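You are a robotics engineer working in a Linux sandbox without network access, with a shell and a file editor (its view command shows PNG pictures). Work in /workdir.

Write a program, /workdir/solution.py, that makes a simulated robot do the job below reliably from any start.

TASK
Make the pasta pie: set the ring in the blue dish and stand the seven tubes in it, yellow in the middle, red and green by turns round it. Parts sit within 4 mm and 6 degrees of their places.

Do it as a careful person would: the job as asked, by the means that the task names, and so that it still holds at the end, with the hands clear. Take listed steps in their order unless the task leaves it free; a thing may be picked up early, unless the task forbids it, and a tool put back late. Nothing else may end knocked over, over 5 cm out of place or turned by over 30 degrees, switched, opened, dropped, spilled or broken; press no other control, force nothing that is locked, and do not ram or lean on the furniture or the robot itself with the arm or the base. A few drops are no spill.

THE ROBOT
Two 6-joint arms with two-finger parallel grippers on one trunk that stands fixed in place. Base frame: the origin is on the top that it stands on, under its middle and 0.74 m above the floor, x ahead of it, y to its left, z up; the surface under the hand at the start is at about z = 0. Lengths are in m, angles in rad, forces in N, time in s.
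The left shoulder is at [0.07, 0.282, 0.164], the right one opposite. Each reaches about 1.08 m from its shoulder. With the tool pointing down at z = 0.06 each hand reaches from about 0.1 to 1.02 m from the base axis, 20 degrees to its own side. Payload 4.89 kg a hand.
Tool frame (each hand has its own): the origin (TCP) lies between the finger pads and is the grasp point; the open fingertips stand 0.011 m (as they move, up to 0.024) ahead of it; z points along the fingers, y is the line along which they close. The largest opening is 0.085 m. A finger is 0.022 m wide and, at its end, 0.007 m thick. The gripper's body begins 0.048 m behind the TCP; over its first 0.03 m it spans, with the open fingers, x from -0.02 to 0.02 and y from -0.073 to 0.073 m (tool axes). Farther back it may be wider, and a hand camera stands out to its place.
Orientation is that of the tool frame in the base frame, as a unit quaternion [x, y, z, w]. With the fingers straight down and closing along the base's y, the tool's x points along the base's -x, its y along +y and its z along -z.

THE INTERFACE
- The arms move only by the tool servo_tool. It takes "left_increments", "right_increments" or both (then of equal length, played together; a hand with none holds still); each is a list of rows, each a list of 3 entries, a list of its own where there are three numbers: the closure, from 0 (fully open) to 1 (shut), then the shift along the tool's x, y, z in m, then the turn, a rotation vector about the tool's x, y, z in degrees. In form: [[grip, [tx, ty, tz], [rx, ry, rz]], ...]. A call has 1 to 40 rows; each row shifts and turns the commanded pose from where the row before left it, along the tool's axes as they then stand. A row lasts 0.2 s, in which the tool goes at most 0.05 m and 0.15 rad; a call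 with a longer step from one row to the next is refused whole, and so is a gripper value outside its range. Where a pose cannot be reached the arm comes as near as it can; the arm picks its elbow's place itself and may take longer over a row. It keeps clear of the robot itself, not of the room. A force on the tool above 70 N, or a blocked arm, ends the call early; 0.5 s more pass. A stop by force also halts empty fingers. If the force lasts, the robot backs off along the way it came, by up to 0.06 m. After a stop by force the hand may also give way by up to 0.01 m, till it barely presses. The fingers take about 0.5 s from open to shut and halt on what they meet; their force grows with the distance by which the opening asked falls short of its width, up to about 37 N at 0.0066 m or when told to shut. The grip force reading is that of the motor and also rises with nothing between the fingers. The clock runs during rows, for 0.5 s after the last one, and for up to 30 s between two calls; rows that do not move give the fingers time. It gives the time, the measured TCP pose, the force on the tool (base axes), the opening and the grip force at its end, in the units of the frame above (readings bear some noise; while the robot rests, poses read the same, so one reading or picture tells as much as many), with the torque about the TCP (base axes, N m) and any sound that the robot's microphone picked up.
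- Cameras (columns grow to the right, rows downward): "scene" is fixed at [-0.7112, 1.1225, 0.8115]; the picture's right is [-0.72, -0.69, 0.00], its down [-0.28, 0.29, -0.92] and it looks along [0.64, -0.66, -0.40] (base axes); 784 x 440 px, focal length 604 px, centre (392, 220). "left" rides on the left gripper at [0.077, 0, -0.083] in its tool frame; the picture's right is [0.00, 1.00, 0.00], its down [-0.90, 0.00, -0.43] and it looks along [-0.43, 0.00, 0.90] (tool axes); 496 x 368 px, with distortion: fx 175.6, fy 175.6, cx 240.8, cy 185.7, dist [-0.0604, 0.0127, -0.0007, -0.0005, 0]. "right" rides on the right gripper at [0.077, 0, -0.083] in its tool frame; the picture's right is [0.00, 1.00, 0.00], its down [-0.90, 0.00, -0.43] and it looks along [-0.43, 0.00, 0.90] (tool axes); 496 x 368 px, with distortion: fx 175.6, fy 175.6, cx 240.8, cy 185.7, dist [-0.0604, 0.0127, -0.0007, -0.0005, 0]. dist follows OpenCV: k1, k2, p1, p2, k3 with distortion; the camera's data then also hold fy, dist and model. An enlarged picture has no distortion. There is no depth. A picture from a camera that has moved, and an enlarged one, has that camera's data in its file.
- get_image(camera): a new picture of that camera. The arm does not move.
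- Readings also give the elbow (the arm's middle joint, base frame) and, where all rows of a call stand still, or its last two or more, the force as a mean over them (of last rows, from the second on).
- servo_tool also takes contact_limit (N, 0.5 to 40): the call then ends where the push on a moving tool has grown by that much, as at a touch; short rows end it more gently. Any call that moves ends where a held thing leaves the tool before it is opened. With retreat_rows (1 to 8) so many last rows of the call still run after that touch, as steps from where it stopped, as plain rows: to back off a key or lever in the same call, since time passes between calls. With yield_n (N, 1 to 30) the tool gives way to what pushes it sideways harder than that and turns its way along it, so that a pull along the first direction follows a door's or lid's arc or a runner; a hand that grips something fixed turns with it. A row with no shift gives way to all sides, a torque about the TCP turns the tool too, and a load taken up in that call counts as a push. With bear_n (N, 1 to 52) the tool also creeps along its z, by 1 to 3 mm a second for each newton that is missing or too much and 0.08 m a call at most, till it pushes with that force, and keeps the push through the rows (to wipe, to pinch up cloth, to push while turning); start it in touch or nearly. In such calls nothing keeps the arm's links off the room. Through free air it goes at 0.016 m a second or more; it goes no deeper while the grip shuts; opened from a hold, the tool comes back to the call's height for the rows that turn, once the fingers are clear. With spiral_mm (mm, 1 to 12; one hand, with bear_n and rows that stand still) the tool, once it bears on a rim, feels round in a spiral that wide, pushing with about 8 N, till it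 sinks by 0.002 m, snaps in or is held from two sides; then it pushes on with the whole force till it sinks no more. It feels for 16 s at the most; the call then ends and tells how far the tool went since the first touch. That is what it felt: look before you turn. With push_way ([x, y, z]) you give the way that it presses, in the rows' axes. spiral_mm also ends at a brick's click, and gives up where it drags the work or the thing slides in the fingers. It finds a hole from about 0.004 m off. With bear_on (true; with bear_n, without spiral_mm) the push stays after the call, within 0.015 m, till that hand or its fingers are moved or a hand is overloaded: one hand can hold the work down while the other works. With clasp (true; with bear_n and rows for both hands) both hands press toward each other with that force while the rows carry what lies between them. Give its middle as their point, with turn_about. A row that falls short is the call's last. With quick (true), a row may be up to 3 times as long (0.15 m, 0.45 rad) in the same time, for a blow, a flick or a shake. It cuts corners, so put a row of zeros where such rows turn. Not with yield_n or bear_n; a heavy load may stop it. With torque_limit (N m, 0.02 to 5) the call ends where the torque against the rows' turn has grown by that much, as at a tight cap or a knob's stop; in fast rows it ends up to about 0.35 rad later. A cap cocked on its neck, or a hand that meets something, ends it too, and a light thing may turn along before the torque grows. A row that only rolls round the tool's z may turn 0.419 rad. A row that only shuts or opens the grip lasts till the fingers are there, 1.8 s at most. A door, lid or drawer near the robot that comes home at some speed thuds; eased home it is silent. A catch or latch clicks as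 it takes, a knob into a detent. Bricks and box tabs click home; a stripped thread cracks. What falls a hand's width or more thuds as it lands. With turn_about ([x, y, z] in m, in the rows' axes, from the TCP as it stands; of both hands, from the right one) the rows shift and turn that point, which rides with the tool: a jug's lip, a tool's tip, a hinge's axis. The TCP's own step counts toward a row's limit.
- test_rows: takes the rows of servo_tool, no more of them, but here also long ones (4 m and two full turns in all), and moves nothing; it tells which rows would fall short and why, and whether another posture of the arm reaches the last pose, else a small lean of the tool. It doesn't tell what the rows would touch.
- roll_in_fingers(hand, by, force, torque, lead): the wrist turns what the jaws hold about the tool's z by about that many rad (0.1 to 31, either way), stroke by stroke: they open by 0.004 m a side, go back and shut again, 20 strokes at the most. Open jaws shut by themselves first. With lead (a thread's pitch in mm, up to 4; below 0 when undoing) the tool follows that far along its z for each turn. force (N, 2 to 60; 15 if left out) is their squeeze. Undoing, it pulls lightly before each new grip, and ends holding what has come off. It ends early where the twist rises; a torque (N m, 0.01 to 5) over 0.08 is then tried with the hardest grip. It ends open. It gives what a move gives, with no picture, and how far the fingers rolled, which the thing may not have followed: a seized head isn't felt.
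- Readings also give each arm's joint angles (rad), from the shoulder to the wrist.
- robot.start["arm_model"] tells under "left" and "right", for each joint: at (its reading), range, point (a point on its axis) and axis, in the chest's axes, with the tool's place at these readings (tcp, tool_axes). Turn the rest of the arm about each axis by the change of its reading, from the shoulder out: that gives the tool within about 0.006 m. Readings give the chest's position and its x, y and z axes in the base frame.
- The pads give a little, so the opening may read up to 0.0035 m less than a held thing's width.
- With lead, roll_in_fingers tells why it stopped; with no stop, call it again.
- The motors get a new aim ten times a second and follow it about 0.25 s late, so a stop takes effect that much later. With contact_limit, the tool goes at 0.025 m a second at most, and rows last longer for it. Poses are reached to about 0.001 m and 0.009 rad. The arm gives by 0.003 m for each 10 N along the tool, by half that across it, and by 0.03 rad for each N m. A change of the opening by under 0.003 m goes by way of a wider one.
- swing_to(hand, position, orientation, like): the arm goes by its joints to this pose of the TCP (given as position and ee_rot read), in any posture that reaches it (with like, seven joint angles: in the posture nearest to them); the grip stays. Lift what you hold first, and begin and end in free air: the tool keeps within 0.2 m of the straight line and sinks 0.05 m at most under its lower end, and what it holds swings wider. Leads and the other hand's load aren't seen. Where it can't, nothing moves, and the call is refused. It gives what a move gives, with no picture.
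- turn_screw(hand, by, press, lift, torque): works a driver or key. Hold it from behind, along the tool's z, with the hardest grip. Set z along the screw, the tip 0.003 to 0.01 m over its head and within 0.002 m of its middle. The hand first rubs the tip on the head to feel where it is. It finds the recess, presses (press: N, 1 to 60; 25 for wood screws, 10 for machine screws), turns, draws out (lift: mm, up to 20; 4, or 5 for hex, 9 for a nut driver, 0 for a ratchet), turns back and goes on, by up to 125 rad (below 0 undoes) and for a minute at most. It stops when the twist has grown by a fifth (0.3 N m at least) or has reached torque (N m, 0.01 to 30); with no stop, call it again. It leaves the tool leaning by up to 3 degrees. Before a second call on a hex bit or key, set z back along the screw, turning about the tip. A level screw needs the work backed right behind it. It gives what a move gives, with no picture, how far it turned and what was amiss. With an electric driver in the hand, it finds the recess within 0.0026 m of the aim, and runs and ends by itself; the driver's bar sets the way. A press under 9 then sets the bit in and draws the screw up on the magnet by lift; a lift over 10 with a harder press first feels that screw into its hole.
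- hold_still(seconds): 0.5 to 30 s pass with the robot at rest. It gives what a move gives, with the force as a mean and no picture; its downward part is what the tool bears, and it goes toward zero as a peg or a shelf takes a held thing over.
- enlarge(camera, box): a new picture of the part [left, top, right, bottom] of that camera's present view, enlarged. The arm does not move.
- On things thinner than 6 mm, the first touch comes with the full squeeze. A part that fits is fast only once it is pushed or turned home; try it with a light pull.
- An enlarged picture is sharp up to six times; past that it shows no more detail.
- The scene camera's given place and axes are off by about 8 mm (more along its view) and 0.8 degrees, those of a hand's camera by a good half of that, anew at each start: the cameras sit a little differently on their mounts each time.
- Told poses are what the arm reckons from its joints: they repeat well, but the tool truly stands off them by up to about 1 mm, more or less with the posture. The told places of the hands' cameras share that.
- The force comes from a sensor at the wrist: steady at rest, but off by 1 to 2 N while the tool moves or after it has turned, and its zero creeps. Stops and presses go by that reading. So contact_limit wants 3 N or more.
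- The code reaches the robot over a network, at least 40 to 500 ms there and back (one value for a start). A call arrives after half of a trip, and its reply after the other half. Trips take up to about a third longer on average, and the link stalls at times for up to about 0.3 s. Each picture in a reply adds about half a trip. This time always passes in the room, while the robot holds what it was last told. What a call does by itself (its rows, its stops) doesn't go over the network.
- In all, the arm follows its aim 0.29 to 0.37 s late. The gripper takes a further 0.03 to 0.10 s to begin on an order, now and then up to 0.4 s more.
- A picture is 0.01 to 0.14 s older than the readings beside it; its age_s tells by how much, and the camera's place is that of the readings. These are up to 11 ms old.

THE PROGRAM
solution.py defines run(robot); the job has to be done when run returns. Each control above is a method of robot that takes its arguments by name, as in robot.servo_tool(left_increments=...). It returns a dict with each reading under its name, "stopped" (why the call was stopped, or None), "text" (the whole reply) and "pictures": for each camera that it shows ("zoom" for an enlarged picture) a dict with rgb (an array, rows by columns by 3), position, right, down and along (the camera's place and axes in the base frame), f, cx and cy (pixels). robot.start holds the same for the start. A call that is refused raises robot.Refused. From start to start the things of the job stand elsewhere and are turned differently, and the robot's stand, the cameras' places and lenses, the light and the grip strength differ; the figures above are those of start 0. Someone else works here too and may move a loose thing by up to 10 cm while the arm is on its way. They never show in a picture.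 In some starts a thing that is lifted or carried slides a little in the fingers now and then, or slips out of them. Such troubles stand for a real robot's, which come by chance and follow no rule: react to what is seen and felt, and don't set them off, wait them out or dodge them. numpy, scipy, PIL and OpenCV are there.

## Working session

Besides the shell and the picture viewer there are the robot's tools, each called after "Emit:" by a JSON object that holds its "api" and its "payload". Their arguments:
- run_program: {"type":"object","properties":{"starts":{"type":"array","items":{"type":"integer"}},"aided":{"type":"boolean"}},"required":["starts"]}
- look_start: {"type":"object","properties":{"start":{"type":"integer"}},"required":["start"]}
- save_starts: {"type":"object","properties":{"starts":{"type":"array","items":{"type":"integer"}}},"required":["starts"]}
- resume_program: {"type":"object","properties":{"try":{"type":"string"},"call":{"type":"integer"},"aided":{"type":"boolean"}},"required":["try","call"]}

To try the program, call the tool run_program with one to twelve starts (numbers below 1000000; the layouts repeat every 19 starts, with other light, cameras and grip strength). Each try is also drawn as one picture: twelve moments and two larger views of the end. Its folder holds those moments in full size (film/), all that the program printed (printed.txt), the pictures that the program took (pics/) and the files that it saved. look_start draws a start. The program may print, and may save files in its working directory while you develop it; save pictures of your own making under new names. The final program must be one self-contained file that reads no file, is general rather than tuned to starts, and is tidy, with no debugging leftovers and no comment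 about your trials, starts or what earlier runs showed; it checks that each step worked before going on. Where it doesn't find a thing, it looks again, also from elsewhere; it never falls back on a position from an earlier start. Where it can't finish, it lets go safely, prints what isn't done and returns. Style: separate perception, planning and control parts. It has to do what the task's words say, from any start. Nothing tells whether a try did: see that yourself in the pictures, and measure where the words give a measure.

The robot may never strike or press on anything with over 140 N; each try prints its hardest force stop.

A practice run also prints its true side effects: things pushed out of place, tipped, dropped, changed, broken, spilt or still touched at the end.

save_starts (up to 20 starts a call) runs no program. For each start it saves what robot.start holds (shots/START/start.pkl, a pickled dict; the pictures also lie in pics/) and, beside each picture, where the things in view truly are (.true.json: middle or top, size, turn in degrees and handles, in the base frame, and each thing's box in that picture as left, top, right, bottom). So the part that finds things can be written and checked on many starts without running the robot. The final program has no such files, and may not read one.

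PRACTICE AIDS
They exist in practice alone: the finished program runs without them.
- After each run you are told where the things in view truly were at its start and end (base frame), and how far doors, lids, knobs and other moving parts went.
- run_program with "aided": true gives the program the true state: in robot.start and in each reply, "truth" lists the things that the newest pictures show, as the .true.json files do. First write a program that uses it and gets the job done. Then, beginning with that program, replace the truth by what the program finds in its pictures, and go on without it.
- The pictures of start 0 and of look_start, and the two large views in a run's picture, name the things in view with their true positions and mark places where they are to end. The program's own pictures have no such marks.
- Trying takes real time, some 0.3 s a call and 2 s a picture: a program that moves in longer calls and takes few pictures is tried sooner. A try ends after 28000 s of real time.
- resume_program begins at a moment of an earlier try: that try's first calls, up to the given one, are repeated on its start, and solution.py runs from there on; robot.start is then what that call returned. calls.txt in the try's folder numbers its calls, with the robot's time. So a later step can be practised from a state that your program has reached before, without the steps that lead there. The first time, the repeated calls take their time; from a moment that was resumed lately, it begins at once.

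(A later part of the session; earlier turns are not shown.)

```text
truly, at the end (base frame, m): baking ring middle [0.408, 0.368, 0.017], turned 123.0 degrees; filled pasta tube middle [0.491, -0.366, 0.015], turned 84.0 degrees; filled pasta tube middle [0.245, 0.187, 0.015], turned 174.0 degrees; filled pasta tube middle [0.338, 0.079, 0.034], turned 59.0 degrees; filled pasta tube middle [0.378, -0.311, 0.034], turned 40.0 degrees; filled pasta tube middle [0.228, 0.101, 0.034], turned 148.0 degrees; filled pasta tube middle [0.457, -0.285, 0.024], turned -103.0 degrees; filled pasta tube middle [0.281, -0.188, 0.024], turned -61.0 degrees; floured board middle [0.371, -0.309, 0.005], turned -90.0 degrees; leaflet middle [0.628, -0.131, 0.133], turned -86.0 degrees; iron pie dish middle [0.355, -0.089, 0.009], turned -90.0 degrees; floured board middle [0.279, 0.086, 0.005], turned -91.0 degrees
-0.0892  0.1205] err [ 0.5 -0.2  0.5] [-0.04  0.25  0.3 ] F [3.6, -0.5, 1.5] None w 0.0852 0.1
move left t 21.0 [ 0.3558 -0.0888  0.1202] err [0.8 0.2 0.2] [ 0.   -0.11 -0.11] F [0.1, -0.1, 0.2] None w 0.0852 0.0
move left t 24.6 [ 0.3544 -0.0889  0.1205] err [-0.6  0.1  0.5] [ 0.15  0.18 -0.18] F [-3.0, -0.5, -1.9] None w 0.0852 0.0
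move left t 28.1 [ 0.3542 -0.0886  0.1999] err [-0.8  0.4 -0.1] [-0.34 -0.34  0.11] F [0.5, 0.0, -0.6] None w 0.0852 0.0
move left t 31.2 [0.4072 0.3677 0.1314] err [-0.8 -0.3  1.4] [-0.23  0.11  0.11] F [-0.2, -0.3, -0.1] None w 0.0852 0.0
move left t 33.6 [0.3375 0.0788 0.1281] err [-0.5 -0.2 -1.9] [ 0.34  0.11 -0.23] F [0.4, 0.0, -0.1] None w 0.0852 0.1
move left t 35.3 [0.2282 0.1018 0.129 ] err [ 0.2  0.8 -1. ] [ 0.11 -0.34  0.11] F [0.9, 0.0, -0.2] None w 0.0852 0.2
move left t 36.9 [0.2287 0.1015 0.2999] err [ 0.5 -0.3 -0.1] [-0.11 -0.   -0.  ] F [0.1, -0.2, -0.4] None w 0.0852 0.1
move left t 39.0 [0.4401 0.3003 0.3601] err [0.1 0.3 0.1] [-0.08 -0.05  0.24] F [0.3, -1.0, 0.2] None w 0.0852 0.0
move right t 41.0 [ 0.3001 -0.1001  0.3003] err [ 0.1 -0.1  0.3] [ 0.11 -0.18 -0.02] F [0.2, -0.6, 0.6] None w 0.0852 0.1
move right t 42.8 [ 0.3546 -0.0884  0.2599] err [-0.4  0.6 -0.1] [0.11 0.57 0.11] F [0.0, 0.4, -0.1] None w 0.0852 0.1
move right t 44.6 [ 0.3562 -0.0191  0.1396] err [ 1.2 -0.1 -0.4] [-0.34 -0.34 -0.46] F [-0.6, 0.1, -0.2] None w 0.0852 0.1
move right t 46.4 [ 0.3555 -0.1591  0.1392] err [ 0.5 -0.1 -0.8] [0.34 0.23 0.11] F [0.0, 0.2, -0.1] None w 0.0852 0.1
move right t 50.3 [ 0.3547 -0.0889  0.12  ] err [-0.3  0.1  0. ] [-0.07 -0.09  0.36] F [3.0, -4.3, 3.4] None w 0.0852 0.0
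move right t 54.1 [ 0.3554 -0.0895  0.1195] err [ 0.4 -0.5 -0.5] [ 0.23 -0.11 -0.11] F [-0.2, 0.2, -0.2] None w 0.0852 0.0
move right t 57.7 [ 0.3549 -0.0891  0.1194] err [-0.1 -0.1 -0.6] [-0.25 -0.06  0.02] F [-3.2, 4.6, -3.7] None w 0.0852 0.1
move right t 61.2 [ 0.3551 -0.0888  0.2004] err [0.1 0.2 0.4] [ 0.23  0.   -0.11] F [-0.1, 0.1, -0.6] None w 0.0852 0.1
move right t 63.4 [ 0.3781 -0.3111  0.1303] err [ 0.1 -0.1  0.3] [0.   0.11 0.23] F [0.0, 0.4, 0.2] None w 0.0852 0.1
move right t 65.2 [ 0.2814 -0.1878  0.1302] err [0.4 0.2 0.2] [-0.23  0.11 -0.23] F [0.1, 0.3, -0.1] None w 0.0852 0.2
move right t 66.9 [ 0.2808 -0.1883  0.2994] err [-0.6 -0.5 -0.6] [ 0.34 -0.34  0.  ] F [-0.3, 0.0, -0.8] None w 0.0852 0.0
move right t 68.6 [ 0.4402 -0.3005  0.3593] err [ 0.2 -0.5 -0.7] [-0.04  0.3  -0.23] F [0.0, 0.1, -0.2] None w 0.0852 0.0

start 9: the program ran to its end; ended at 80 s after 54 calls; force stops 0; side effects: none; picture: runs/005_start9/film.png
truly, at the start (base frame, m): baking ring middle [0.191, 0.171, 0.017], turned 5.0 degrees; filled pasta tube middle [0.317, -0.377, 0.024], turned -167.0 degrees; filled pasta tube middle [0.368, 0.228, 0.015], turned -10.0 degrees; filled pasta tube middle [0.444, 0.126, 0.034], turned -153.0 degrees; filled pasta tube middle [0.298, -0.16, 0.034], turned 101.0 degrees; filled pasta tube middle [0.37, 0.123, 0.034], turned 91.0 degrees; filled pasta tube middle [0.318, -0.215, 0.034], turned -178.0 degrees; filled pasta tube middle [0.318, -0.313, 0.024], turned 24.0 degrees; leaflet middle [0.612, -0.036, 0.133], turned -93.0 degrees; floured board middle [0.377, 0.116, 0.005], turned -94.0 degrees; floured board middle [0.296, -0.203, 0.005], turned -86.0 degrees
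truly, at the end (base frame, m): baking ring middle [0.191, 0.171, 0.017], turned 5.0 degrees; filled pasta tube middle [0.317, -0.377, 0.024], turned -167.0 degrees; filled pasta tube middle [0.368, 0.228, 0.015], turned -10.0 degrees; filled pasta tube middle [0.444, 0.126, 0.034], turned -153.0 degrees; filled pasta tube middle [0.298, -0.16, 0.034], turned 101.0 degrees; filled pasta tube middle [0.37, 0.123, 0.034], turned 91.0 degrees; filled pasta tube middle [0.318, -0.215, 0.034], turned -178.0 degrees; filled pasta tube middle [0.318, -0.313, 0.024], turned 24.0 degrees; floured board middle [0.296, -0.203, 0.005], turned -86.0 degrees; floured board middle [0.377, 0.116, 0.005], turned -94.0 degrees; leaflet middle [0.612, -0.036, 0.133], turned -93.0 degrees; iron pie dish middle [0.355, -0.039, 0.009], turned -90.0 degrees
left t 22.7 [ 0.3551 -0.0389  0.12  ] err [0.1 0.1 0. ] [-0.25 -0.04  0.05] F [2.7, -2.2, -2.9] None w 0.0853 0.1
move left t 27.1 [ 0.3548 -0.0389  0.1195] err [-0.2  0.1 -0.5] [0.23 0.11 0.34] F [0.2, -0.2, 0.3] None w 0.0853 0.1
move left t 31.3 [ 0.3548 -0.0389  0.12  ] err [-0.2  0.1  0. ] [ 0.16  0.01 -0.34] F [-2.5, 1.5, 2.8] None w 0.0853 0.1
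move left t 35.3 [ 0.3546 -0.0393  0.2003] err [-0.4 -0.3  0.3] [-0.23 -0.23  0.11] F [0.4, 0.2, -0.3] None w 0.0853 0.1
move left t 37.8 [0.3678 0.2283 0.1302] err [-0.2  0.3  0.2] [-0.11 -0.11  0.23] F [0.3, -0.3, 0.1] None w 0.0853 0.1
move left t 40.1 [0.4435 0.1253 0.1291] err [-0.5 -0.7 -0.9] [ 0.23  0.23 -0.34] F [-0.2, -0.2, -0.1] None w 0.0853 0.0
move left t 42.1 [0.3703 0.1232 0.1301] err [0.3 0.2 0.1] [ 0.   -0.11  0.34] F [0.3, 0.3, 0.5] None w 0.0853 0.1
move left t 44.3 [0.37   0.1234 0.3007] err [-0.3  0.2  0.7] [0. 0. 0.] F [-0.1, 0.1, -0.4] None w 0.0853 0.1
move left t 46.2 [0.4408 0.2997 0.3593] err [ 0.8 -0.3 -0.7] [-0.34 -0.17  0.05] F [-1.2, 0.0, -0.8] None w 0.0853 0.1
move right t 48.3 [ 0.2993 -0.1     0.3003] err [-0.7  0.   0.3] [-0.14 -0.04 -0.09] F [0.6, -0.1, -0.8] None w 0.0853 0.0
move right t 50.7 [ 0.3549 -0.039   0.2604] err [-0.1  0.   0.4] [0.23 0.   0.23] F [-0.3, -0.2, 0.4] None w 0.0853 0.0
move right t 53.1 [0.3553 0.0312 0.1398] err [ 0.3  0.2 -0.2] [ 0.    0.11 -0.11] F [-0.5, -0.5, 0.1] None w 0.0853 0.0
move right t 55.5 [ 0.3543 -0.1086  0.1395] err [-0.7  0.4 -0.5] [0.11 0.11 0.  ] F [-0.1, 0.1, 0.2] None w 0.0853 0.1
move right t 59.9 [ 0.3556 -0.0397  0.1203] err [ 0.6 -0.7  0.3] [-0.16 -0.03 -0.05] F [-0.2, 5.3, -2.9] None w 0.0853 0.1
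move right t 64.3 [ 0.3553 -0.0389  0.1202] err [0.3 0.1 0.2] [ 0.   -0.34  0.11] F [-0.3, 0.0, 0.4] None w 0.0853 0.1
move right t 68.5 [ 0.3552 -0.0388  0.1201] err [0.2 0.2 0.1] [-0.06  0.25  0.02] F [-0.6, -5.4, 2.9] None w 0.0853 0.1
move right t 72.5 [ 0.3554 -0.0386  0.1991] err [ 0.4  0.4 -0.9] [ 0.46 -0.11  0.11] F [-0.5, 0.1, 0.0] None w 0.0853 0.0
move right t 74.4 [ 0.2972 -0.1604  0.1308] err [-0.8 -0.4  0.8] [-0.34  0.11  0.  ] F [-0.3, 0.3, 0.2] None w 0.0853 0.1
move right t 76.3 [ 0.3187 -0.2148  0.1303] err [0.7 0.2 0.3] [0.11 0.34 0.  ] F [-0.3, 0.1, 0.4] None w 0.0853 0.1
move right t 78.5 [ 0.3168 -0.2154  0.2994] err [-1.9 -0.6 -0.6] [ 0.11 -0.46 -0.  ] F [-0.1, -0.2, -0.2] None w 0.0853 0.1
move right t 80.2 [ 0.4399 -0.3002  0.3598] err [-0.1 -0.2 -0.2] [0.  0.3 0. ] F [-0.1, 0.5, -0.8] None w 0.0853 0.1
```

```bash
cd /workdir; sed -i '1a print=lambda *a,**k: None' solution.py; cp solution.py dev/collect.py
```

```text
(no output)
```

Emit:
{"api": "run_program", "payload": {"starts": [10,11,12,13,14,15,16,17,18], "aided": true}}

```text
start 10: the program ran to its end; ended at 64 s after 52 calls; force stops 0; side effects: none; picture: runs/006_start10/film.png
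truly, at the start (base frame, m): baking ring middle [0.344, 0.398, 0.017], turned 100.0 degrees; filled pasta tube middle [0.453, -0.183, 0.024], turned 110.0 degrees; filled pasta tube middle [0.337, 0.236, 0.034], turned -4.0 degrees; filled pasta tube middle [0.469, 0.1, 0.015], turned 13.0 degrees; filled pasta tube middle [0.336, -0.135, 0.034], turned 136.0 degrees; filled pasta tube middle [0.44, -0.124, 0.015], turned 90.0 degrees; filled pasta tube middle [0.235, -0.298, 0.024], turned 94.0 degrees; leaflet middle [0.636, 0.039, 0.133], turned -90.0 degrees; floured board middle [0.334, -0.157, 0.005], turned -89.0 degrees; iron pie dish middle [0.355, 0.011, 0.009], turned -90.0 degrees
truly, at the end (base frame, m): baking ring middle [0.344, 0.398, 0.017], turned 100.0 degrees; filled pasta tube middle [0.453, -0.183, 0.024], turned 110.0 degrees; filled pasta tube middle [0.337, 0.236, 0.034], turned -4.0 degrees; filled pasta tube middle [0.469, 0.1, 0.015], turned 13.0 degrees; filled pasta tube middle [0.336, -0.135, 0.034], turned 136.0 degrees; filled pasta tube middle [0.19, 0.05, 0.024], turned 48.0 degrees; filled pasta tube middle [0.44, -0.124, 0.015], turned 90.0 degrees; filled pasta tube middle [0.235, -0.298, 0.024], turned 94.0 degrees; floured board middle [0.388, 0.184, 0.005], turned -78.0 degrees; floured board middle [0.334, -0.157, 0.005], turned -89.0 degrees; leaflet middle [0.636, 0.039, 0.133], turned -90.0 degrees

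start 11: the program ran to its end; ended at 58 s after 46 calls; force stops 0; side effects: none; picture: runs/006_start11/film.png
truly, at the start (base frame, m): baking ring middle [0.243, 0.279, 0.017], turned 137.0 degrees; filled pasta tube middle [0.407, -0.255, 0.024], turned -144.0 degrees; filled pasta tube middle [0.126, 0.121, 0.024], turned 121.0 degrees; filled pasta tube middle [0.409, 0.076, 0.024], turned -28.0 degrees; filled pasta tube middle [0.152, -0.162, 0.024], turned 19.0 degrees; filled pasta tube middle [0.19, -0.039, 0.024], turned -60.0 degrees; filled pasta tube middle [0.327, -0.248, 0.034], turned -77.0 degrees; filled pasta tube middle [0.283, -0.389, 0.024], turned -2.0 degrees; leaflet middle [0.583, -0.033, 0.133], turned -96.0 degrees; floured board middle [0.306, -0.291, 0.005], turned -87.0 degrees; iron pie dish middle [0.305, -0.089, 0.009], turned -90.0 degrees; floured board middle [0.305, 0.086, 0.005], turned -90.0 degrees
truly, at the end (base frame, m): baking ring middle [0.243, 0.279, 0.017], turned 137.0 degrees; filled pasta tube middle [0.407, -0.255, 0.024], turned -144.0 degrees; filled pasta tube middle [0.126, 0.121, 0.024], turned 121.0 degrees; filled pasta tube middle [0.409, 0.076, 0.024], turned -28.0 degrees; filled pasta tube middle [0.152, -0.162, 0.024], turned 19.0 degrees; filled pasta tube middle [0.19, -0.039, 0.024], turned -60.0 degrees; filled pasta tube middle [0.327, -0.248, 0.034], turned -77.0 degrees; filled pasta tube middle [0.283, -0.389, 0.024], turned -2.0 degrees; floured board middle [0.306, -0.291, 0.005], turned -87.0 degrees; leaflet middle [0.583, -0.033, 0.133], turned -96.0 degrees; iron pie dish middle [0.305, -0.089, 0.009], turned -90.0 degrees; floured board middle [0.305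, 0.086, 0.005], turned -90.0 degrees

start 12: the program ran to its end; ended at 63 s after 48 calls; force stops 0; side effects: none; picture: runs/006_start12/film.png
truly, at the start (base frame, m): baking ring middle [0.214, 0.329, 0.017], turned -177.0 degrees; filled pasta tube middle [0.303, -0.373, 0.024], turned -171.0 degrees; filled pasta tube middle [0.155, 0.18, 0.034], turned -103.0 degrees; filled pasta tube middle [0.312, 0.081, 0.024], turned -171.0 degrees; filled pasta tube middle [0.08, -0.123, 0.015], turned -109.0 degrees; filled pasta tube middle [0.156, 0.12, 0.034], turned 70.0 degrees; filled pasta tube middle [0.277, -0.14, 0.024], turned -122.0 degrees; filled pasta tube middle [0.137, -0.27, 0.034], turned 161.0 degrees; leaflet middle [0.518, 0.025, 0.133], turned -86.0 degrees; iron pie dish middle [0.255, -0.039, 0.009], turned -90.0 degrees
truly, at the end (base frame, m): baking ring middle [0.214, 0.329, 0.017], turned -177.0 degrees; filled pasta tube middle [0.303, -0.373, 0.024], turned -171.0 degrees; filled pasta tube middle [0.155, 0.18, 0.034], turned -103.0 degrees; filled pasta tube middle [0.312, 0.081, 0.024], turned -171.0 degrees; filled pasta tube middle [0.08, -0.123, 0.015], turned -109.0 degrees; filled pasta tube middle [0.156, 0.12, 0.034], turned 70.0 degrees; filled pasta tube middle [0.277, -0.14, 0.024], turned -122.0 degrees; filled pasta tube middle [0.137, -0.27, 0.034], turned 161.0 degrees; leaflet middle [0.518, 0.025, 0.133], turned -86.0 degrees

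start 13: the program ran to its end; ended at 75 s after 52 calls; force stops 0; side effects: none; picture: runs/006_start13/film.png
truly, at the start (base frame, m): baking ring middle [0.486, 0.413, 0.017], turned 135.0 degrees; filled pasta tube middle [0.23, -0.249, 0.015], turned -179.0 degrees; filled pasta tube middle [0.278, 0.238, 0.034], turned -50.0 degrees; filled pasta tube middle [0.436, 0.209, 0.024], turned 137.0 degrees; filled pasta tube middle [0.353, -0.091, 0.024], turned -144.0 degrees; filled pasta tube middle [0.243, 0.084, 0.015], turned 138.0 degrees; filled pasta tube middle [0.247, -0.111, 0.034], turned -82.0 degrees; filled pasta tube middle [0.189, -0.254, 0.015], turned -177.0 degrees; leaflet middle [0.587, 0.102, 0.133], turned -90.0 degrees; iron pie dish middle [0.355, 0.011, 0.009], turned -90.0 degrees
truly, at the end (base frame, m): baking ring middle [0.486, 0.413, 0.017], turned 135.0 degrees; filled pasta tube middle [0.23, -0.249, 0.015], turned -179.0 degrees; filled pasta tube middle [0.278, 0.238, 0.034], turned -50.0 degrees; filled pasta tube middle [0.436, 0.209, 0.024], turned 137.0 degrees; filled pasta tube middle [0.353, -0.091, 0.024], turned -144.0 degrees; filled pasta tube middle [0.243, 0.084, 0.015], turned 138.0 degrees; filled pasta tube middle [0.247, -0.111, 0.034], turned -82.0 degrees; filled pasta tube middle [0.189, -0.254, 0.015], turned -177.0 degrees; leaflet middle [0.587, 0.102, 0.133], turned -90.0 degrees; floured board middle [0.297, 0.206, 0.005], turned -59.0 degrees; floured board middle [0.217, -0.147, 0.005], turned -82.0 degrees

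start 14: the program ran to its end; ended at 83 s after 52 calls; force stops 0; side effects: none; picture: runs/006_start14/film.png
truly, at the start (base frame, m): baking ring middle [0.255, 0.43, 0.017], turned -149.0 degrees; filled pasta tube middle [0.305, -0.202, 0.034], turned -86.0 degrees; filled pasta tube middle [0.014, 0.236, 0.024], turned 46.0 degrees; filled pasta tube middle [0.257, 0.164, 0.034], turned -135.0 degrees; filled pasta tube middle [0.253, -0.132, 0.034], turned -144.0 degrees; filled pasta tube middle [0.218, 0.231, 0.034], turned 35.0 degrees; filled pasta tube middle [0.326, -0.144, 0.034], turned -161.0 degrees; filled pasta tube middle [0.062, -0.07, 0.024], turned 66.0 degrees; leaflet middle [0.498, 0.034, 0.133], turned -102.0 degrees; iron pie dish middle [0.255, 0.011, 0.009], turned -90.0 degrees; floured board middle [0.268, -0.172, 0.005], turned -86.0 degrees; floured board middle [0.228, 0.18, 0.005], turned -90.0 degrees
truly, at the end (base frame, m): baking ring middle [0.255, 0.43, 0.017], turned -149.0 degrees; filled pasta tube middle [0.305, -0.202, 0.034], turned -86.0 degrees; filled pasta tube middle [0.014, 0.236, 0.024], turned 46.0 degrees; filled pasta tube middle [0.257, 0.164, 0.034], turned -135.0 degrees; filled pasta tube middle [0.253, -0.132, 0.034], turned -144.0 degrees; filled pasta tube middle [0.218, 0.231, 0.034], turned 35.0 degrees; filled pasta tube middle [0.326, -0.144, 0.034], turned -161.0 degrees; filled pasta tube middle [0.062, -0.07, 0.024], turned 66.0 degrees; leaflet middle [0.498, 0.034, 0.133], turned -102.0 degrees; floured board middle [0.268, -0.172, 0.005], turned -86.0 degrees; floured board middle [0.228, 0.18, 0.005], turned -90.0 degrees

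start 15: the program ran to its end; ended at 76 s after 56 calls; force stops 0; side effects: none; picture: runs/006_start15/film.png
truly, at the start (base frame, m): baking ring middle [0.268, 0.293, 0.017], turned -133.0 degrees; filled pasta tube middle [0.559, -0.304, 0.024], turned 170.0 degrees; filled pasta tube middle [0.238, 0.134, 0.034], turned -105.0 degrees; filled pasta tube middle [0.438, 0.028, 0.024], turned -44.0 degrees; filled pasta tube middle [0.325, -0.264, 0.034], turned 151.0 degrees; filled pasta tube middle [0.242, -0.104, 0.024], turned 176.0 degrees; filled pasta tube middle [0.405, -0.347, 0.024], turned -98.0 degrees; filled pasta tube middle [0.454, -0.269, 0.024], turned -143.0 degrees; leaflet middle [0.61, 0.018, 0.133], turned -80.0 degrees; floured board middle [0.308, -0.234, 0.005], turned -94.0 degrees; floured board middle [0.314, 0.095, 0.005], turned -82.0 degrees; iron pie dish middle [0.355, -0.089, 0.009], turned -90.0 degrees
truly, at the end (base frame, m): baking ring middle [0.268, 0.293, 0.017], turned -133.0 degrees; filled pasta tube middle [0.559, -0.304, 0.024], turned 170.0 degrees; filled pasta tube middle [0.238, 0.134, 0.034], turned -105.0 degrees; filled pasta tube middle [0.438, 0.028, 0.024], turned -44.0 degrees; filled pasta tube middle [0.325, -0.264, 0.034], turned 151.0 degrees; filled pasta tube middle [0.242, -0.104, 0.024], turned 176.0 degrees; filled pasta tube middle [0.405, -0.347, 0.024], turned -98.0 degrees; filled pasta tube middle [0.454, -0.269, 0.024], turned -143.0 degrees; floured board middle [0.308, -0.234, 0.005], turned -94.0 degrees; iron pie dish middle [0.355, -0.089, 0.009], turned -90.0 degrees; leaflet middle [0.61, 0.018, 0.133], turned -80.0 degrees; floured board middle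 [0.314, 0.095, 0.005], turned -82.0 degrees

start 16: the program ran to its end; ended at 63 s after 48 calls; force stops 0; side effects: none; picture: runs/006_start16/film.png
truly, at the start (base frame, m): baking ring middle [0.425, 0.347, 0.017], turned -171.0 degrees; filled pasta tube middle [0.458, -0.323, 0.015], turned 98.0 degrees; filled pasta tube middle [0.189, 0.178, 0.024], turned 76.0 degrees; filled pasta tube middle [0.404, 0.071, 0.015], turned 9.0 degrees; filled pasta tube middle [0.305, -0.187, 0.034], turned 63.0 degrees; filled pasta tube middle [0.113, -0.027, 0.024], turned 141.0 degrees; filled pasta tube middle [0.43, -0.176, 0.015], turned 100.0 degrees; filled pasta tube middle [0.152, -0.13, 0.024], turned 13.0 degrees; leaflet middle [0.569, -0.03, 0.133], turned -91.0 degrees; floured board middle [0.346, 0.162, 0.005], turned -80.0 degrees; floured board middle [0.34, -0.238, 0.005], turned -74.0 degrees; iron pie dish middle [0.305, -0.039, 0.009], turned -90.0 degrees
truly, at the end (base frame, m): baking ring middle [0.425, 0.347, 0.017], turned -171.0 degrees; filled pasta tube middle [0.458, -0.323, 0.015], turned 98.0 degrees; filled pasta tube middle [0.189, 0.178, 0.024], turned 76.0 degrees; filled pasta tube middle [0.404, 0.071, 0.015], turned 9.0 degrees; filled pasta tube middle [0.305, -0.187, 0.034], turned 63.0 degrees; filled pasta tube middle [0.113, -0.027, 0.024], turned 141.0 degrees; filled pasta tube middle [0.43, -0.176, 0.015], turned 100.0 degrees; filled pasta tube middle [0.152, -0.13, 0.024], turned 13.0 degrees; floured board middle [0.34, -0.238, 0.005], turned -74.0 degrees; floured board middle [0.346, 0.162, 0.005], turned -80.0 degrees; leaflet middle [0.569, -0.03, 0.133], turned -91.0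 degrees

start 17: the program ran to its end; ended at 68 s after 50 calls; force stops 0; side effects: none; picture: runs/006_start17/film.png
truly, at the start (base frame, m): baking ring middle [0.289, 0.282, 0.017], turned -106.0 degrees; filled pasta tube middle [0.491, -0.344, 0.024], turned -173.0 degrees; filled pasta tube middle [0.364, 0.109, 0.034], turned -92.0 degrees; filled pasta tube middle [0.455, -0.123, 0.024], turned -30.0 degrees; filled pasta tube middle [0.344, -0.203, 0.034], turned 76.0 degrees; filled pasta tube middle [0.394, 0.056, 0.034], turned -128.0 degrees; filled pasta tube middle [0.459, -0.22, 0.024], turned -67.0 degrees; filled pasta tube middle [0.179, -0.232, 0.024], turned 167.0 degrees; leaflet middle [0.609, -0.061, 0.133], turned -86.0 degrees; floured board middle [0.355, -0.264, 0.005], turned -90.0 degrees; iron pie dish middle [0.355, -0.089, 0.009], turned -90.0 degrees; floured board middle [0.397, 0.076, 0.005], turned -92.0 degrees
truly, at the end (base frame, m): baking ring middle [0.289, 0.282, 0.017], turned -106.0 degrees; filled pasta tube middle [0.491, -0.344, 0.024], turned -173.0 degrees; filled pasta tube middle [0.364, 0.109, 0.034], turned -92.0 degrees; filled pasta tube middle [0.455, -0.123, 0.024], turned -30.0 degrees; filled pasta tube middle [0.344, -0.203, 0.034], turned 76.0 degrees; filled pasta tube middle [0.394, 0.056, 0.034], turned -128.0 degrees; filled pasta tube middle [0.459, -0.22, 0.024], turned -67.0 degrees; filled pasta tube middle [0.179, -0.232, 0.024], turned 167.0 degrees; floured board middle [0.355, -0.264, 0.005], turned -90.0 degrees; leaflet middle [0.609, -0.061, 0.133], turned -86.0 degrees; iron pie dish middle [0.355, -0.089, 0.009], turned -90.0 degrees; floured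 board middle [0.397, 0.076, 0.005], turned -92.0 degrees

start 18: the program ran to its end; ended at 69 s after 54 calls; force stops 0; side effects: none; picture: runs/006_start18/film.png
truly, at the start (base frame, m): baking ring middle [0.261, 0.346, 0.017], turned -45.0 degrees; filled pasta tube middle [0.478, -0.201, 0.015], turned -92.0 degrees; filled pasta tube middle [0.235, 0.092, 0.024], turned -32.0 degrees; filled pasta tube middle [0.428, 0.102, 0.034], turned -94.0 degrees; filled pasta tube middle [0.333, -0.16, 0.034], turned -94.0 degrees; filled pasta tube middle [0.351, 0.081, 0.034], turned -67.0 degrees; filled pasta tube middle [0.403, -0.165, 0.034], turned -94.0 degrees; filled pasta tube middle [0.227, -0.202, 0.024], turned 44.0 degrees; leaflet middle [0.604, -0.06, 0.133], turned -88.0 degrees; floured board middle [0.365, -0.194, 0.005], turned -94.0 degrees; iron pie dish middle [0.355, -0.039, 0.009], turned -90.0 degrees; floured board middle [0.395, 0.136, 0.005], turned -94.0 degrees
truly, at the end (base frame, m): baking ring middle [0.261, 0.346, 0.017], turned -45.0 degrees; filled pasta tube middle [0.478, -0.201, 0.015], turned -92.0 degrees; filled pasta tube middle [0.235, 0.092, 0.024], turned -32.0 degrees; filled pasta tube middle [0.428, 0.102, 0.034], turned -94.0 degrees; filled pasta tube middle [0.333, -0.16, 0.034], turned -94.0 degrees; filled pasta tube middle [0.351, 0.081, 0.034], turned -67.0 degrees; filled pasta tube middle [0.403, -0.165, 0.034], turned -94.0 degrees; filled pasta tube middle [0.227, -0.202, 0.024], turned 44.0 degrees; floured board middle [0.365, -0.194, 0.005], turned -94.0 degrees; floured board middle [0.395, 0.136, 0.005], turned -94.0 degrees; leaflet middle [0.604, -0.06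, 0.133], turned -88.0 degrees; iron pie dish middle [0.355, -0.039, 0.009], turned -90.0 degrees
```

```bash
cd /workdir; cat > dev/data.py <<'E'
import pickle,glob,numpy as np,cv2
def load(s): return pickle.load(open(glob.glob(f'/workdir/runs/00[56]_start{s}/log.pkl')[0],'rb'))
def montage(ims,cols,out='/workdir/dev/a.png',labels=None,scale=1):
    ims=[cv2.resize(np.ascontiguousarray(i if i.ndim==3 else np.dstack([i]*3)),None,fx=scale,fy=scale,interpolation=cv2.INTER_AREA) for i in ims]
    h=max(i.shape[0] for i in ims); w=max(i.shape[1] for i in ims)
    rows=-(-len(ims)//cols); M=np.zeros((rows*h,cols*w,3),np.uint8)
    for k,i in enumerate(ims):
        i=np.ascontiguousarray(i)
        if labels: cv2.putText(i,str(labels[k]),(3,12),0,0.45,(255,255,0),1)
        M[k//cols*h:k//cols*h+i.shape[0],k%cols*w:k%cols*w+i.shape[1]]=i
    cv2.imwrite(out,M[:,:,::-1])
E
cd dev; python3 - <<'E'
from data import *
ims=[];lab=[]
for s in (1,3,5,7,11,12,13,14):
    L=load(s)
    for h in ('right','left'):
        for e in L:
            if e['tag']=='park' and e['hand']==h: ims.append(e['pic']['rgb'][:270]); lab.append(f'{s}{h}')
montage(ims,4,labels=lab)
for s in range(19):
    L=load(s); print(s,len(L[0]['things']),[ (e['pic']['f'],e['pic']['cx'],e['pic']['cy'],e['pic']['dist'][0]) for e in L if e['tag']=='park'])
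E
```

```text
0 12 [(175.6, 240.8, 185.7, np.float64(-0.0604)), (175.6, 240.8, 185.7, np.float64(-0.0604))]
1 12 [(175.6, 240.8, 185.7, np.float64(-0.0604)), (175.6, 240.8, 185.7, np.float64(-0.0604))]
2 12 [(175.6, 240.8, 185.7, np.float64(-0.0604)), (175.6, 240.8, 185.7, np.float64(-0.0604))]
3 12 [(175.6, 240.8, 185.7, np.float64(-0.0604)), (175.6, 240.8, 185.7, np.float64(-0.0604))]
4 12 [(175.6, 240.8, 185.7, np.float64(-0.0604)), (175.6, 240.8, 185.7, np.float64(-0.0604))]
5 12 [(175.6, 240.8, 185.7, np.float64(-0.0604)), (175.6, 240.8, 185.7, np.float64(-0.0604))]
6 12 [(175.6, 240.8, 185.7, np.float64(-0.0604)), (175.6, 240.8, 185.7, np.float64(-0.0604))]
7 12 [(175.6, 240.8, 185.7, np.float64(-0.0604)), (175.6, 240.8, 185.7, np.float64(-0.0604))]
8 12 [(175.6, 240.8, 185.7, np.float64(-0.0604)), (175.6, 240.8, 185.7, np.float64(-0.0604))]
9 12 [(175.6, 240.8, 185.7, np.float64(-0.0604)), (175.6, 240.8, 185.7, np.float64(-0.0604))]
10 12 [(175.6, 240.8, 185.7, np.float64(-0.0604)), (175.6, 240.8, 185.7, np.float64(-0.0604))]
11 12 [(175.6, 240.8, 185.7, np.float64(-0.0604)), (175.6, 240.8, 185.7, np.float64(-0.0604))]
12 12 [(175.6, 240.8, 185.7, np.float64(-0.0604)), (175.6, 240.8, 185.7, np.float64(-0.0604))]
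13 12 [(175.6, 240.8, 185.7, np.float64(-0.0604)), (175.6, 240.8, 185.7, np.float64(-0.0604))]
14 12 [(175.6, 240.8, 185.7, np.float64(-0.0604)), (175.6, 240.8, 185.7, np.float64(-0.0604))]
15 12 [(175.6, 240.8, 185.7, np.float64(-0.0604)), (175.6, 240.8, 185.7, np.float64(-0.0604))]
16 12 [(175.6, 240.8, 185.7, np.float64(-0.0604)), (175.6, 240.8, 185.7, np.float64(-0.0604))]
17 12 [(175.6, 240.8, 185.7, np.float64(-0.0604)), (175.6, 240.8, 185.7, np.float64(-0.0604))]
18 12 [(175.6, 240.8, 185.7, np.float64(-0.0604)), (175.6, 240.8, 185.7, np.float64(-0.0604))]
```

View /workdir/dev/a.png

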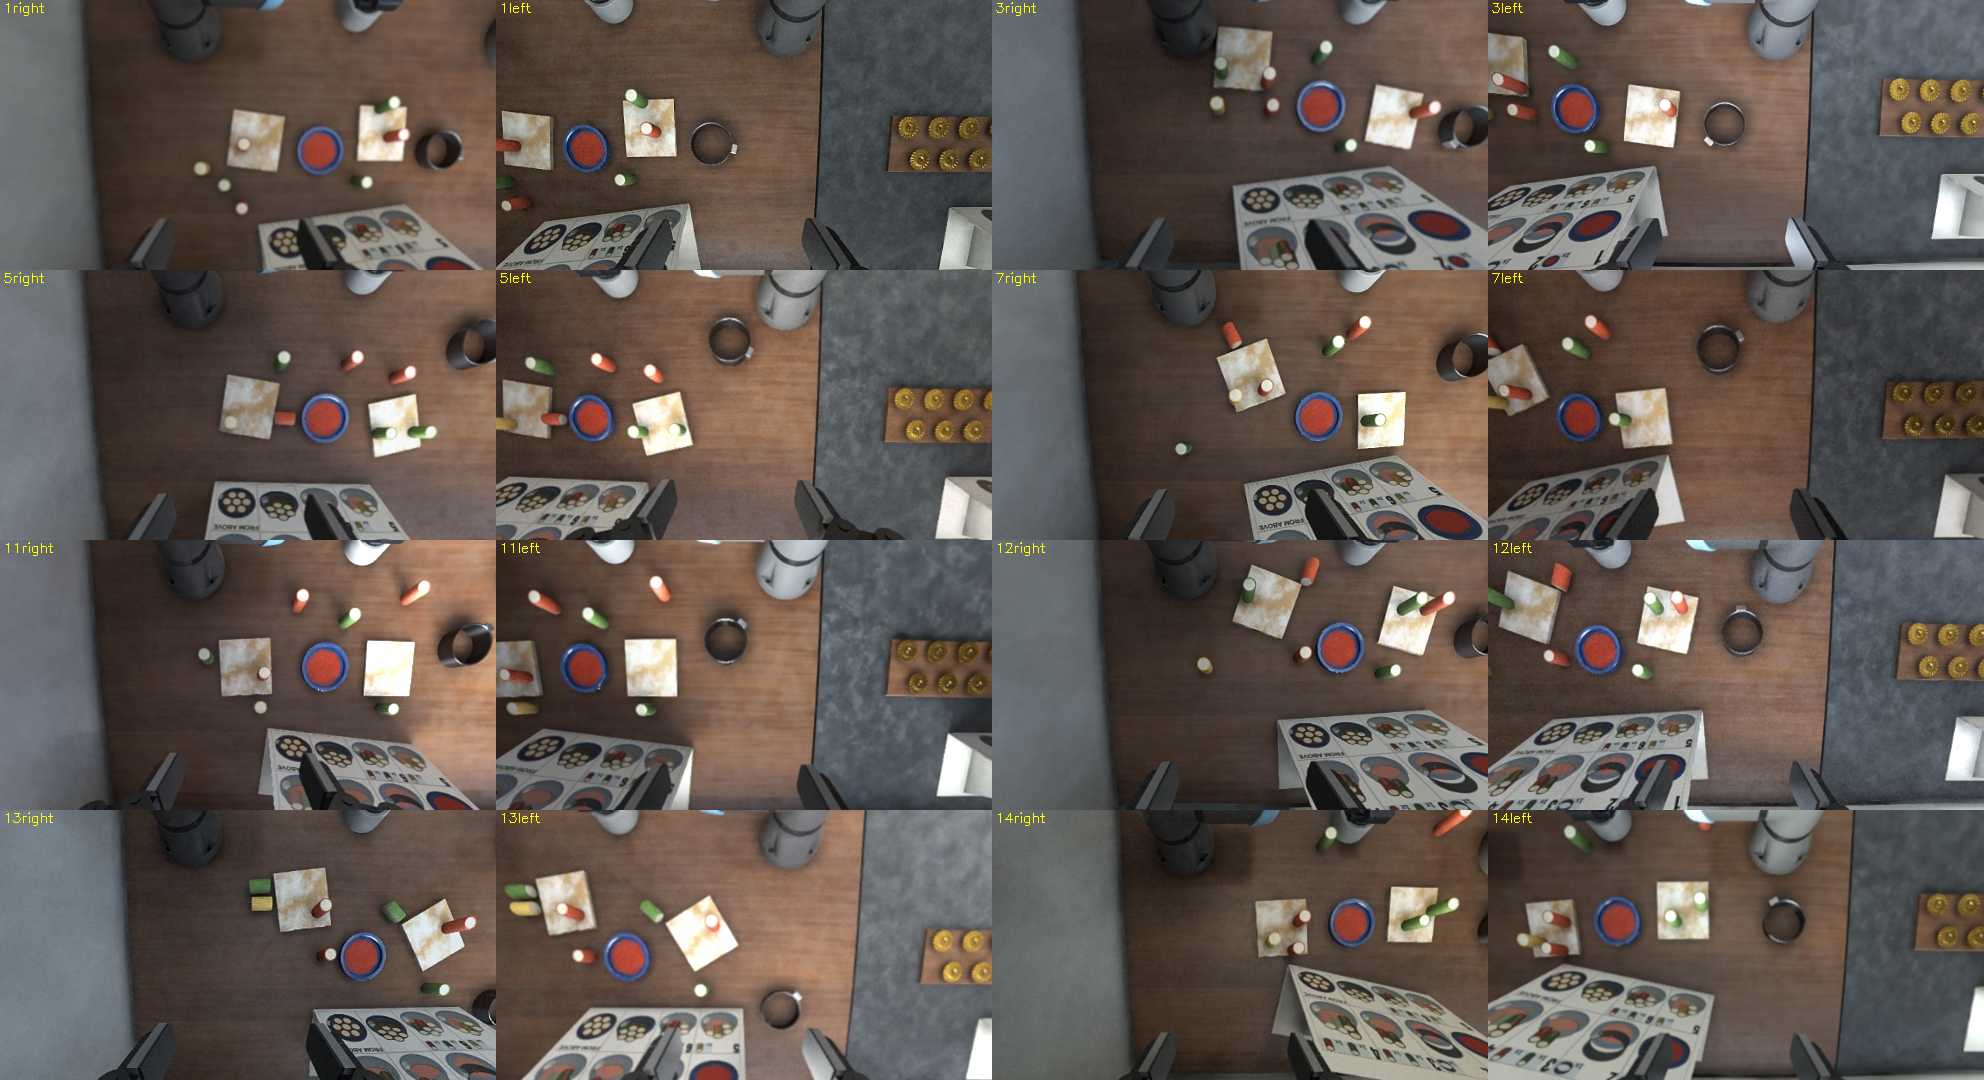

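```bash
cd /workdir/dev; python3 - <<'E'
from data import *
from scipy.spatial.transform import Rotation as Rot
ims=[];lab=[]
def get(s,h,tag,i):
    e=[e for e in load(s) if e['tag']==tag and e['hand']==h][i]; ims.append(e['pic']['rgb']); lab.append(f'{s}{h}{tag}')
get(1,'right','parkz',1);get(1,'right','cal',4);get(1,'right','tube',0);get(1,'right','tube',1)
get(5,'right','tube',0);get(5,'right','tube',2);get(1,'left','ring',0);get(2,'left','ring',0)
get(11,'right','parkz',1);get(11,'left','cal',3);get(8,'left','ring',0);get(5,'left','tube',1)
montage(ims,4,labels=lab)
for s in range(0,19,3):
  for e in load(s):
    if e['tag']=='park':
        h=e['hand'];R=Rot.from_quat(e['st'][h+'_ee_rot']).as_matrix();p=e['pic']
        print(s,h,np.round(R.T@(p['position']-e['st'][h+'_position']),4),np.round(R.T@p['along'],3),np.round(R.T@p['right'],3))
E
```

```text
0 left [ 0.077   0.0003 -0.0831] [-0.431 -0.001  0.902] [-0.003  1.    -0.001]
0 right [ 0.0758  0.0003 -0.0832] [-0.429 -0.     0.903] [-0.002  1.    -0.   ]
3 left [ 0.0766 -0.0001 -0.083 ] [-0.43   0.001  0.903] [-0.     1.    -0.001]
3 right [ 0.0771 -0.     -0.0825] [-0.427 -0.001  0.904] [-0.     1.     0.001]
6 left [ 0.077  -0.0004 -0.0832] [-0.431 -0.001  0.902] [-0.  1.  0.]
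6 right [ 0.0761 -0.0001 -0.0825] [-0.429  0.004  0.903] [ 0.     1.    -0.004]
9 left [ 0.077   0.0001 -0.0833] [-0.432 -0.     0.902] [0. 1. 0.]
9 right [ 0.0765 -0.0007 -0.0824] [-0.427  0.003  0.904] [ 0.002  1.    -0.002]
12 left [ 0.0767 -0.0001 -0.0833] [-0.43  -0.001  0.903] [-0.001  1.     0.001]
12 right [ 0.0768  0.0009 -0.0829] [-0.429 -0.004  0.903] [-0.002  1.     0.003]
15 left [ 0.0768  0.0003 -0.0834] [-0.43  -0.002  0.903] [0.001 1.    0.002]
15 right [ 0.0768 -0.0009 -0.0825] [-0.427  0.003  0.904] [ 0.     1.    -0.003]
18 left [ 0.0769 -0.0003 -0.083 ] [-0.431  0.001  0.902] [ 0.001  1.    -0.   ]
18 right [ 0.0761  0.0003 -0.083 ] [-0.429 -0.002  0.903] [0.001 1.    0.003]
```

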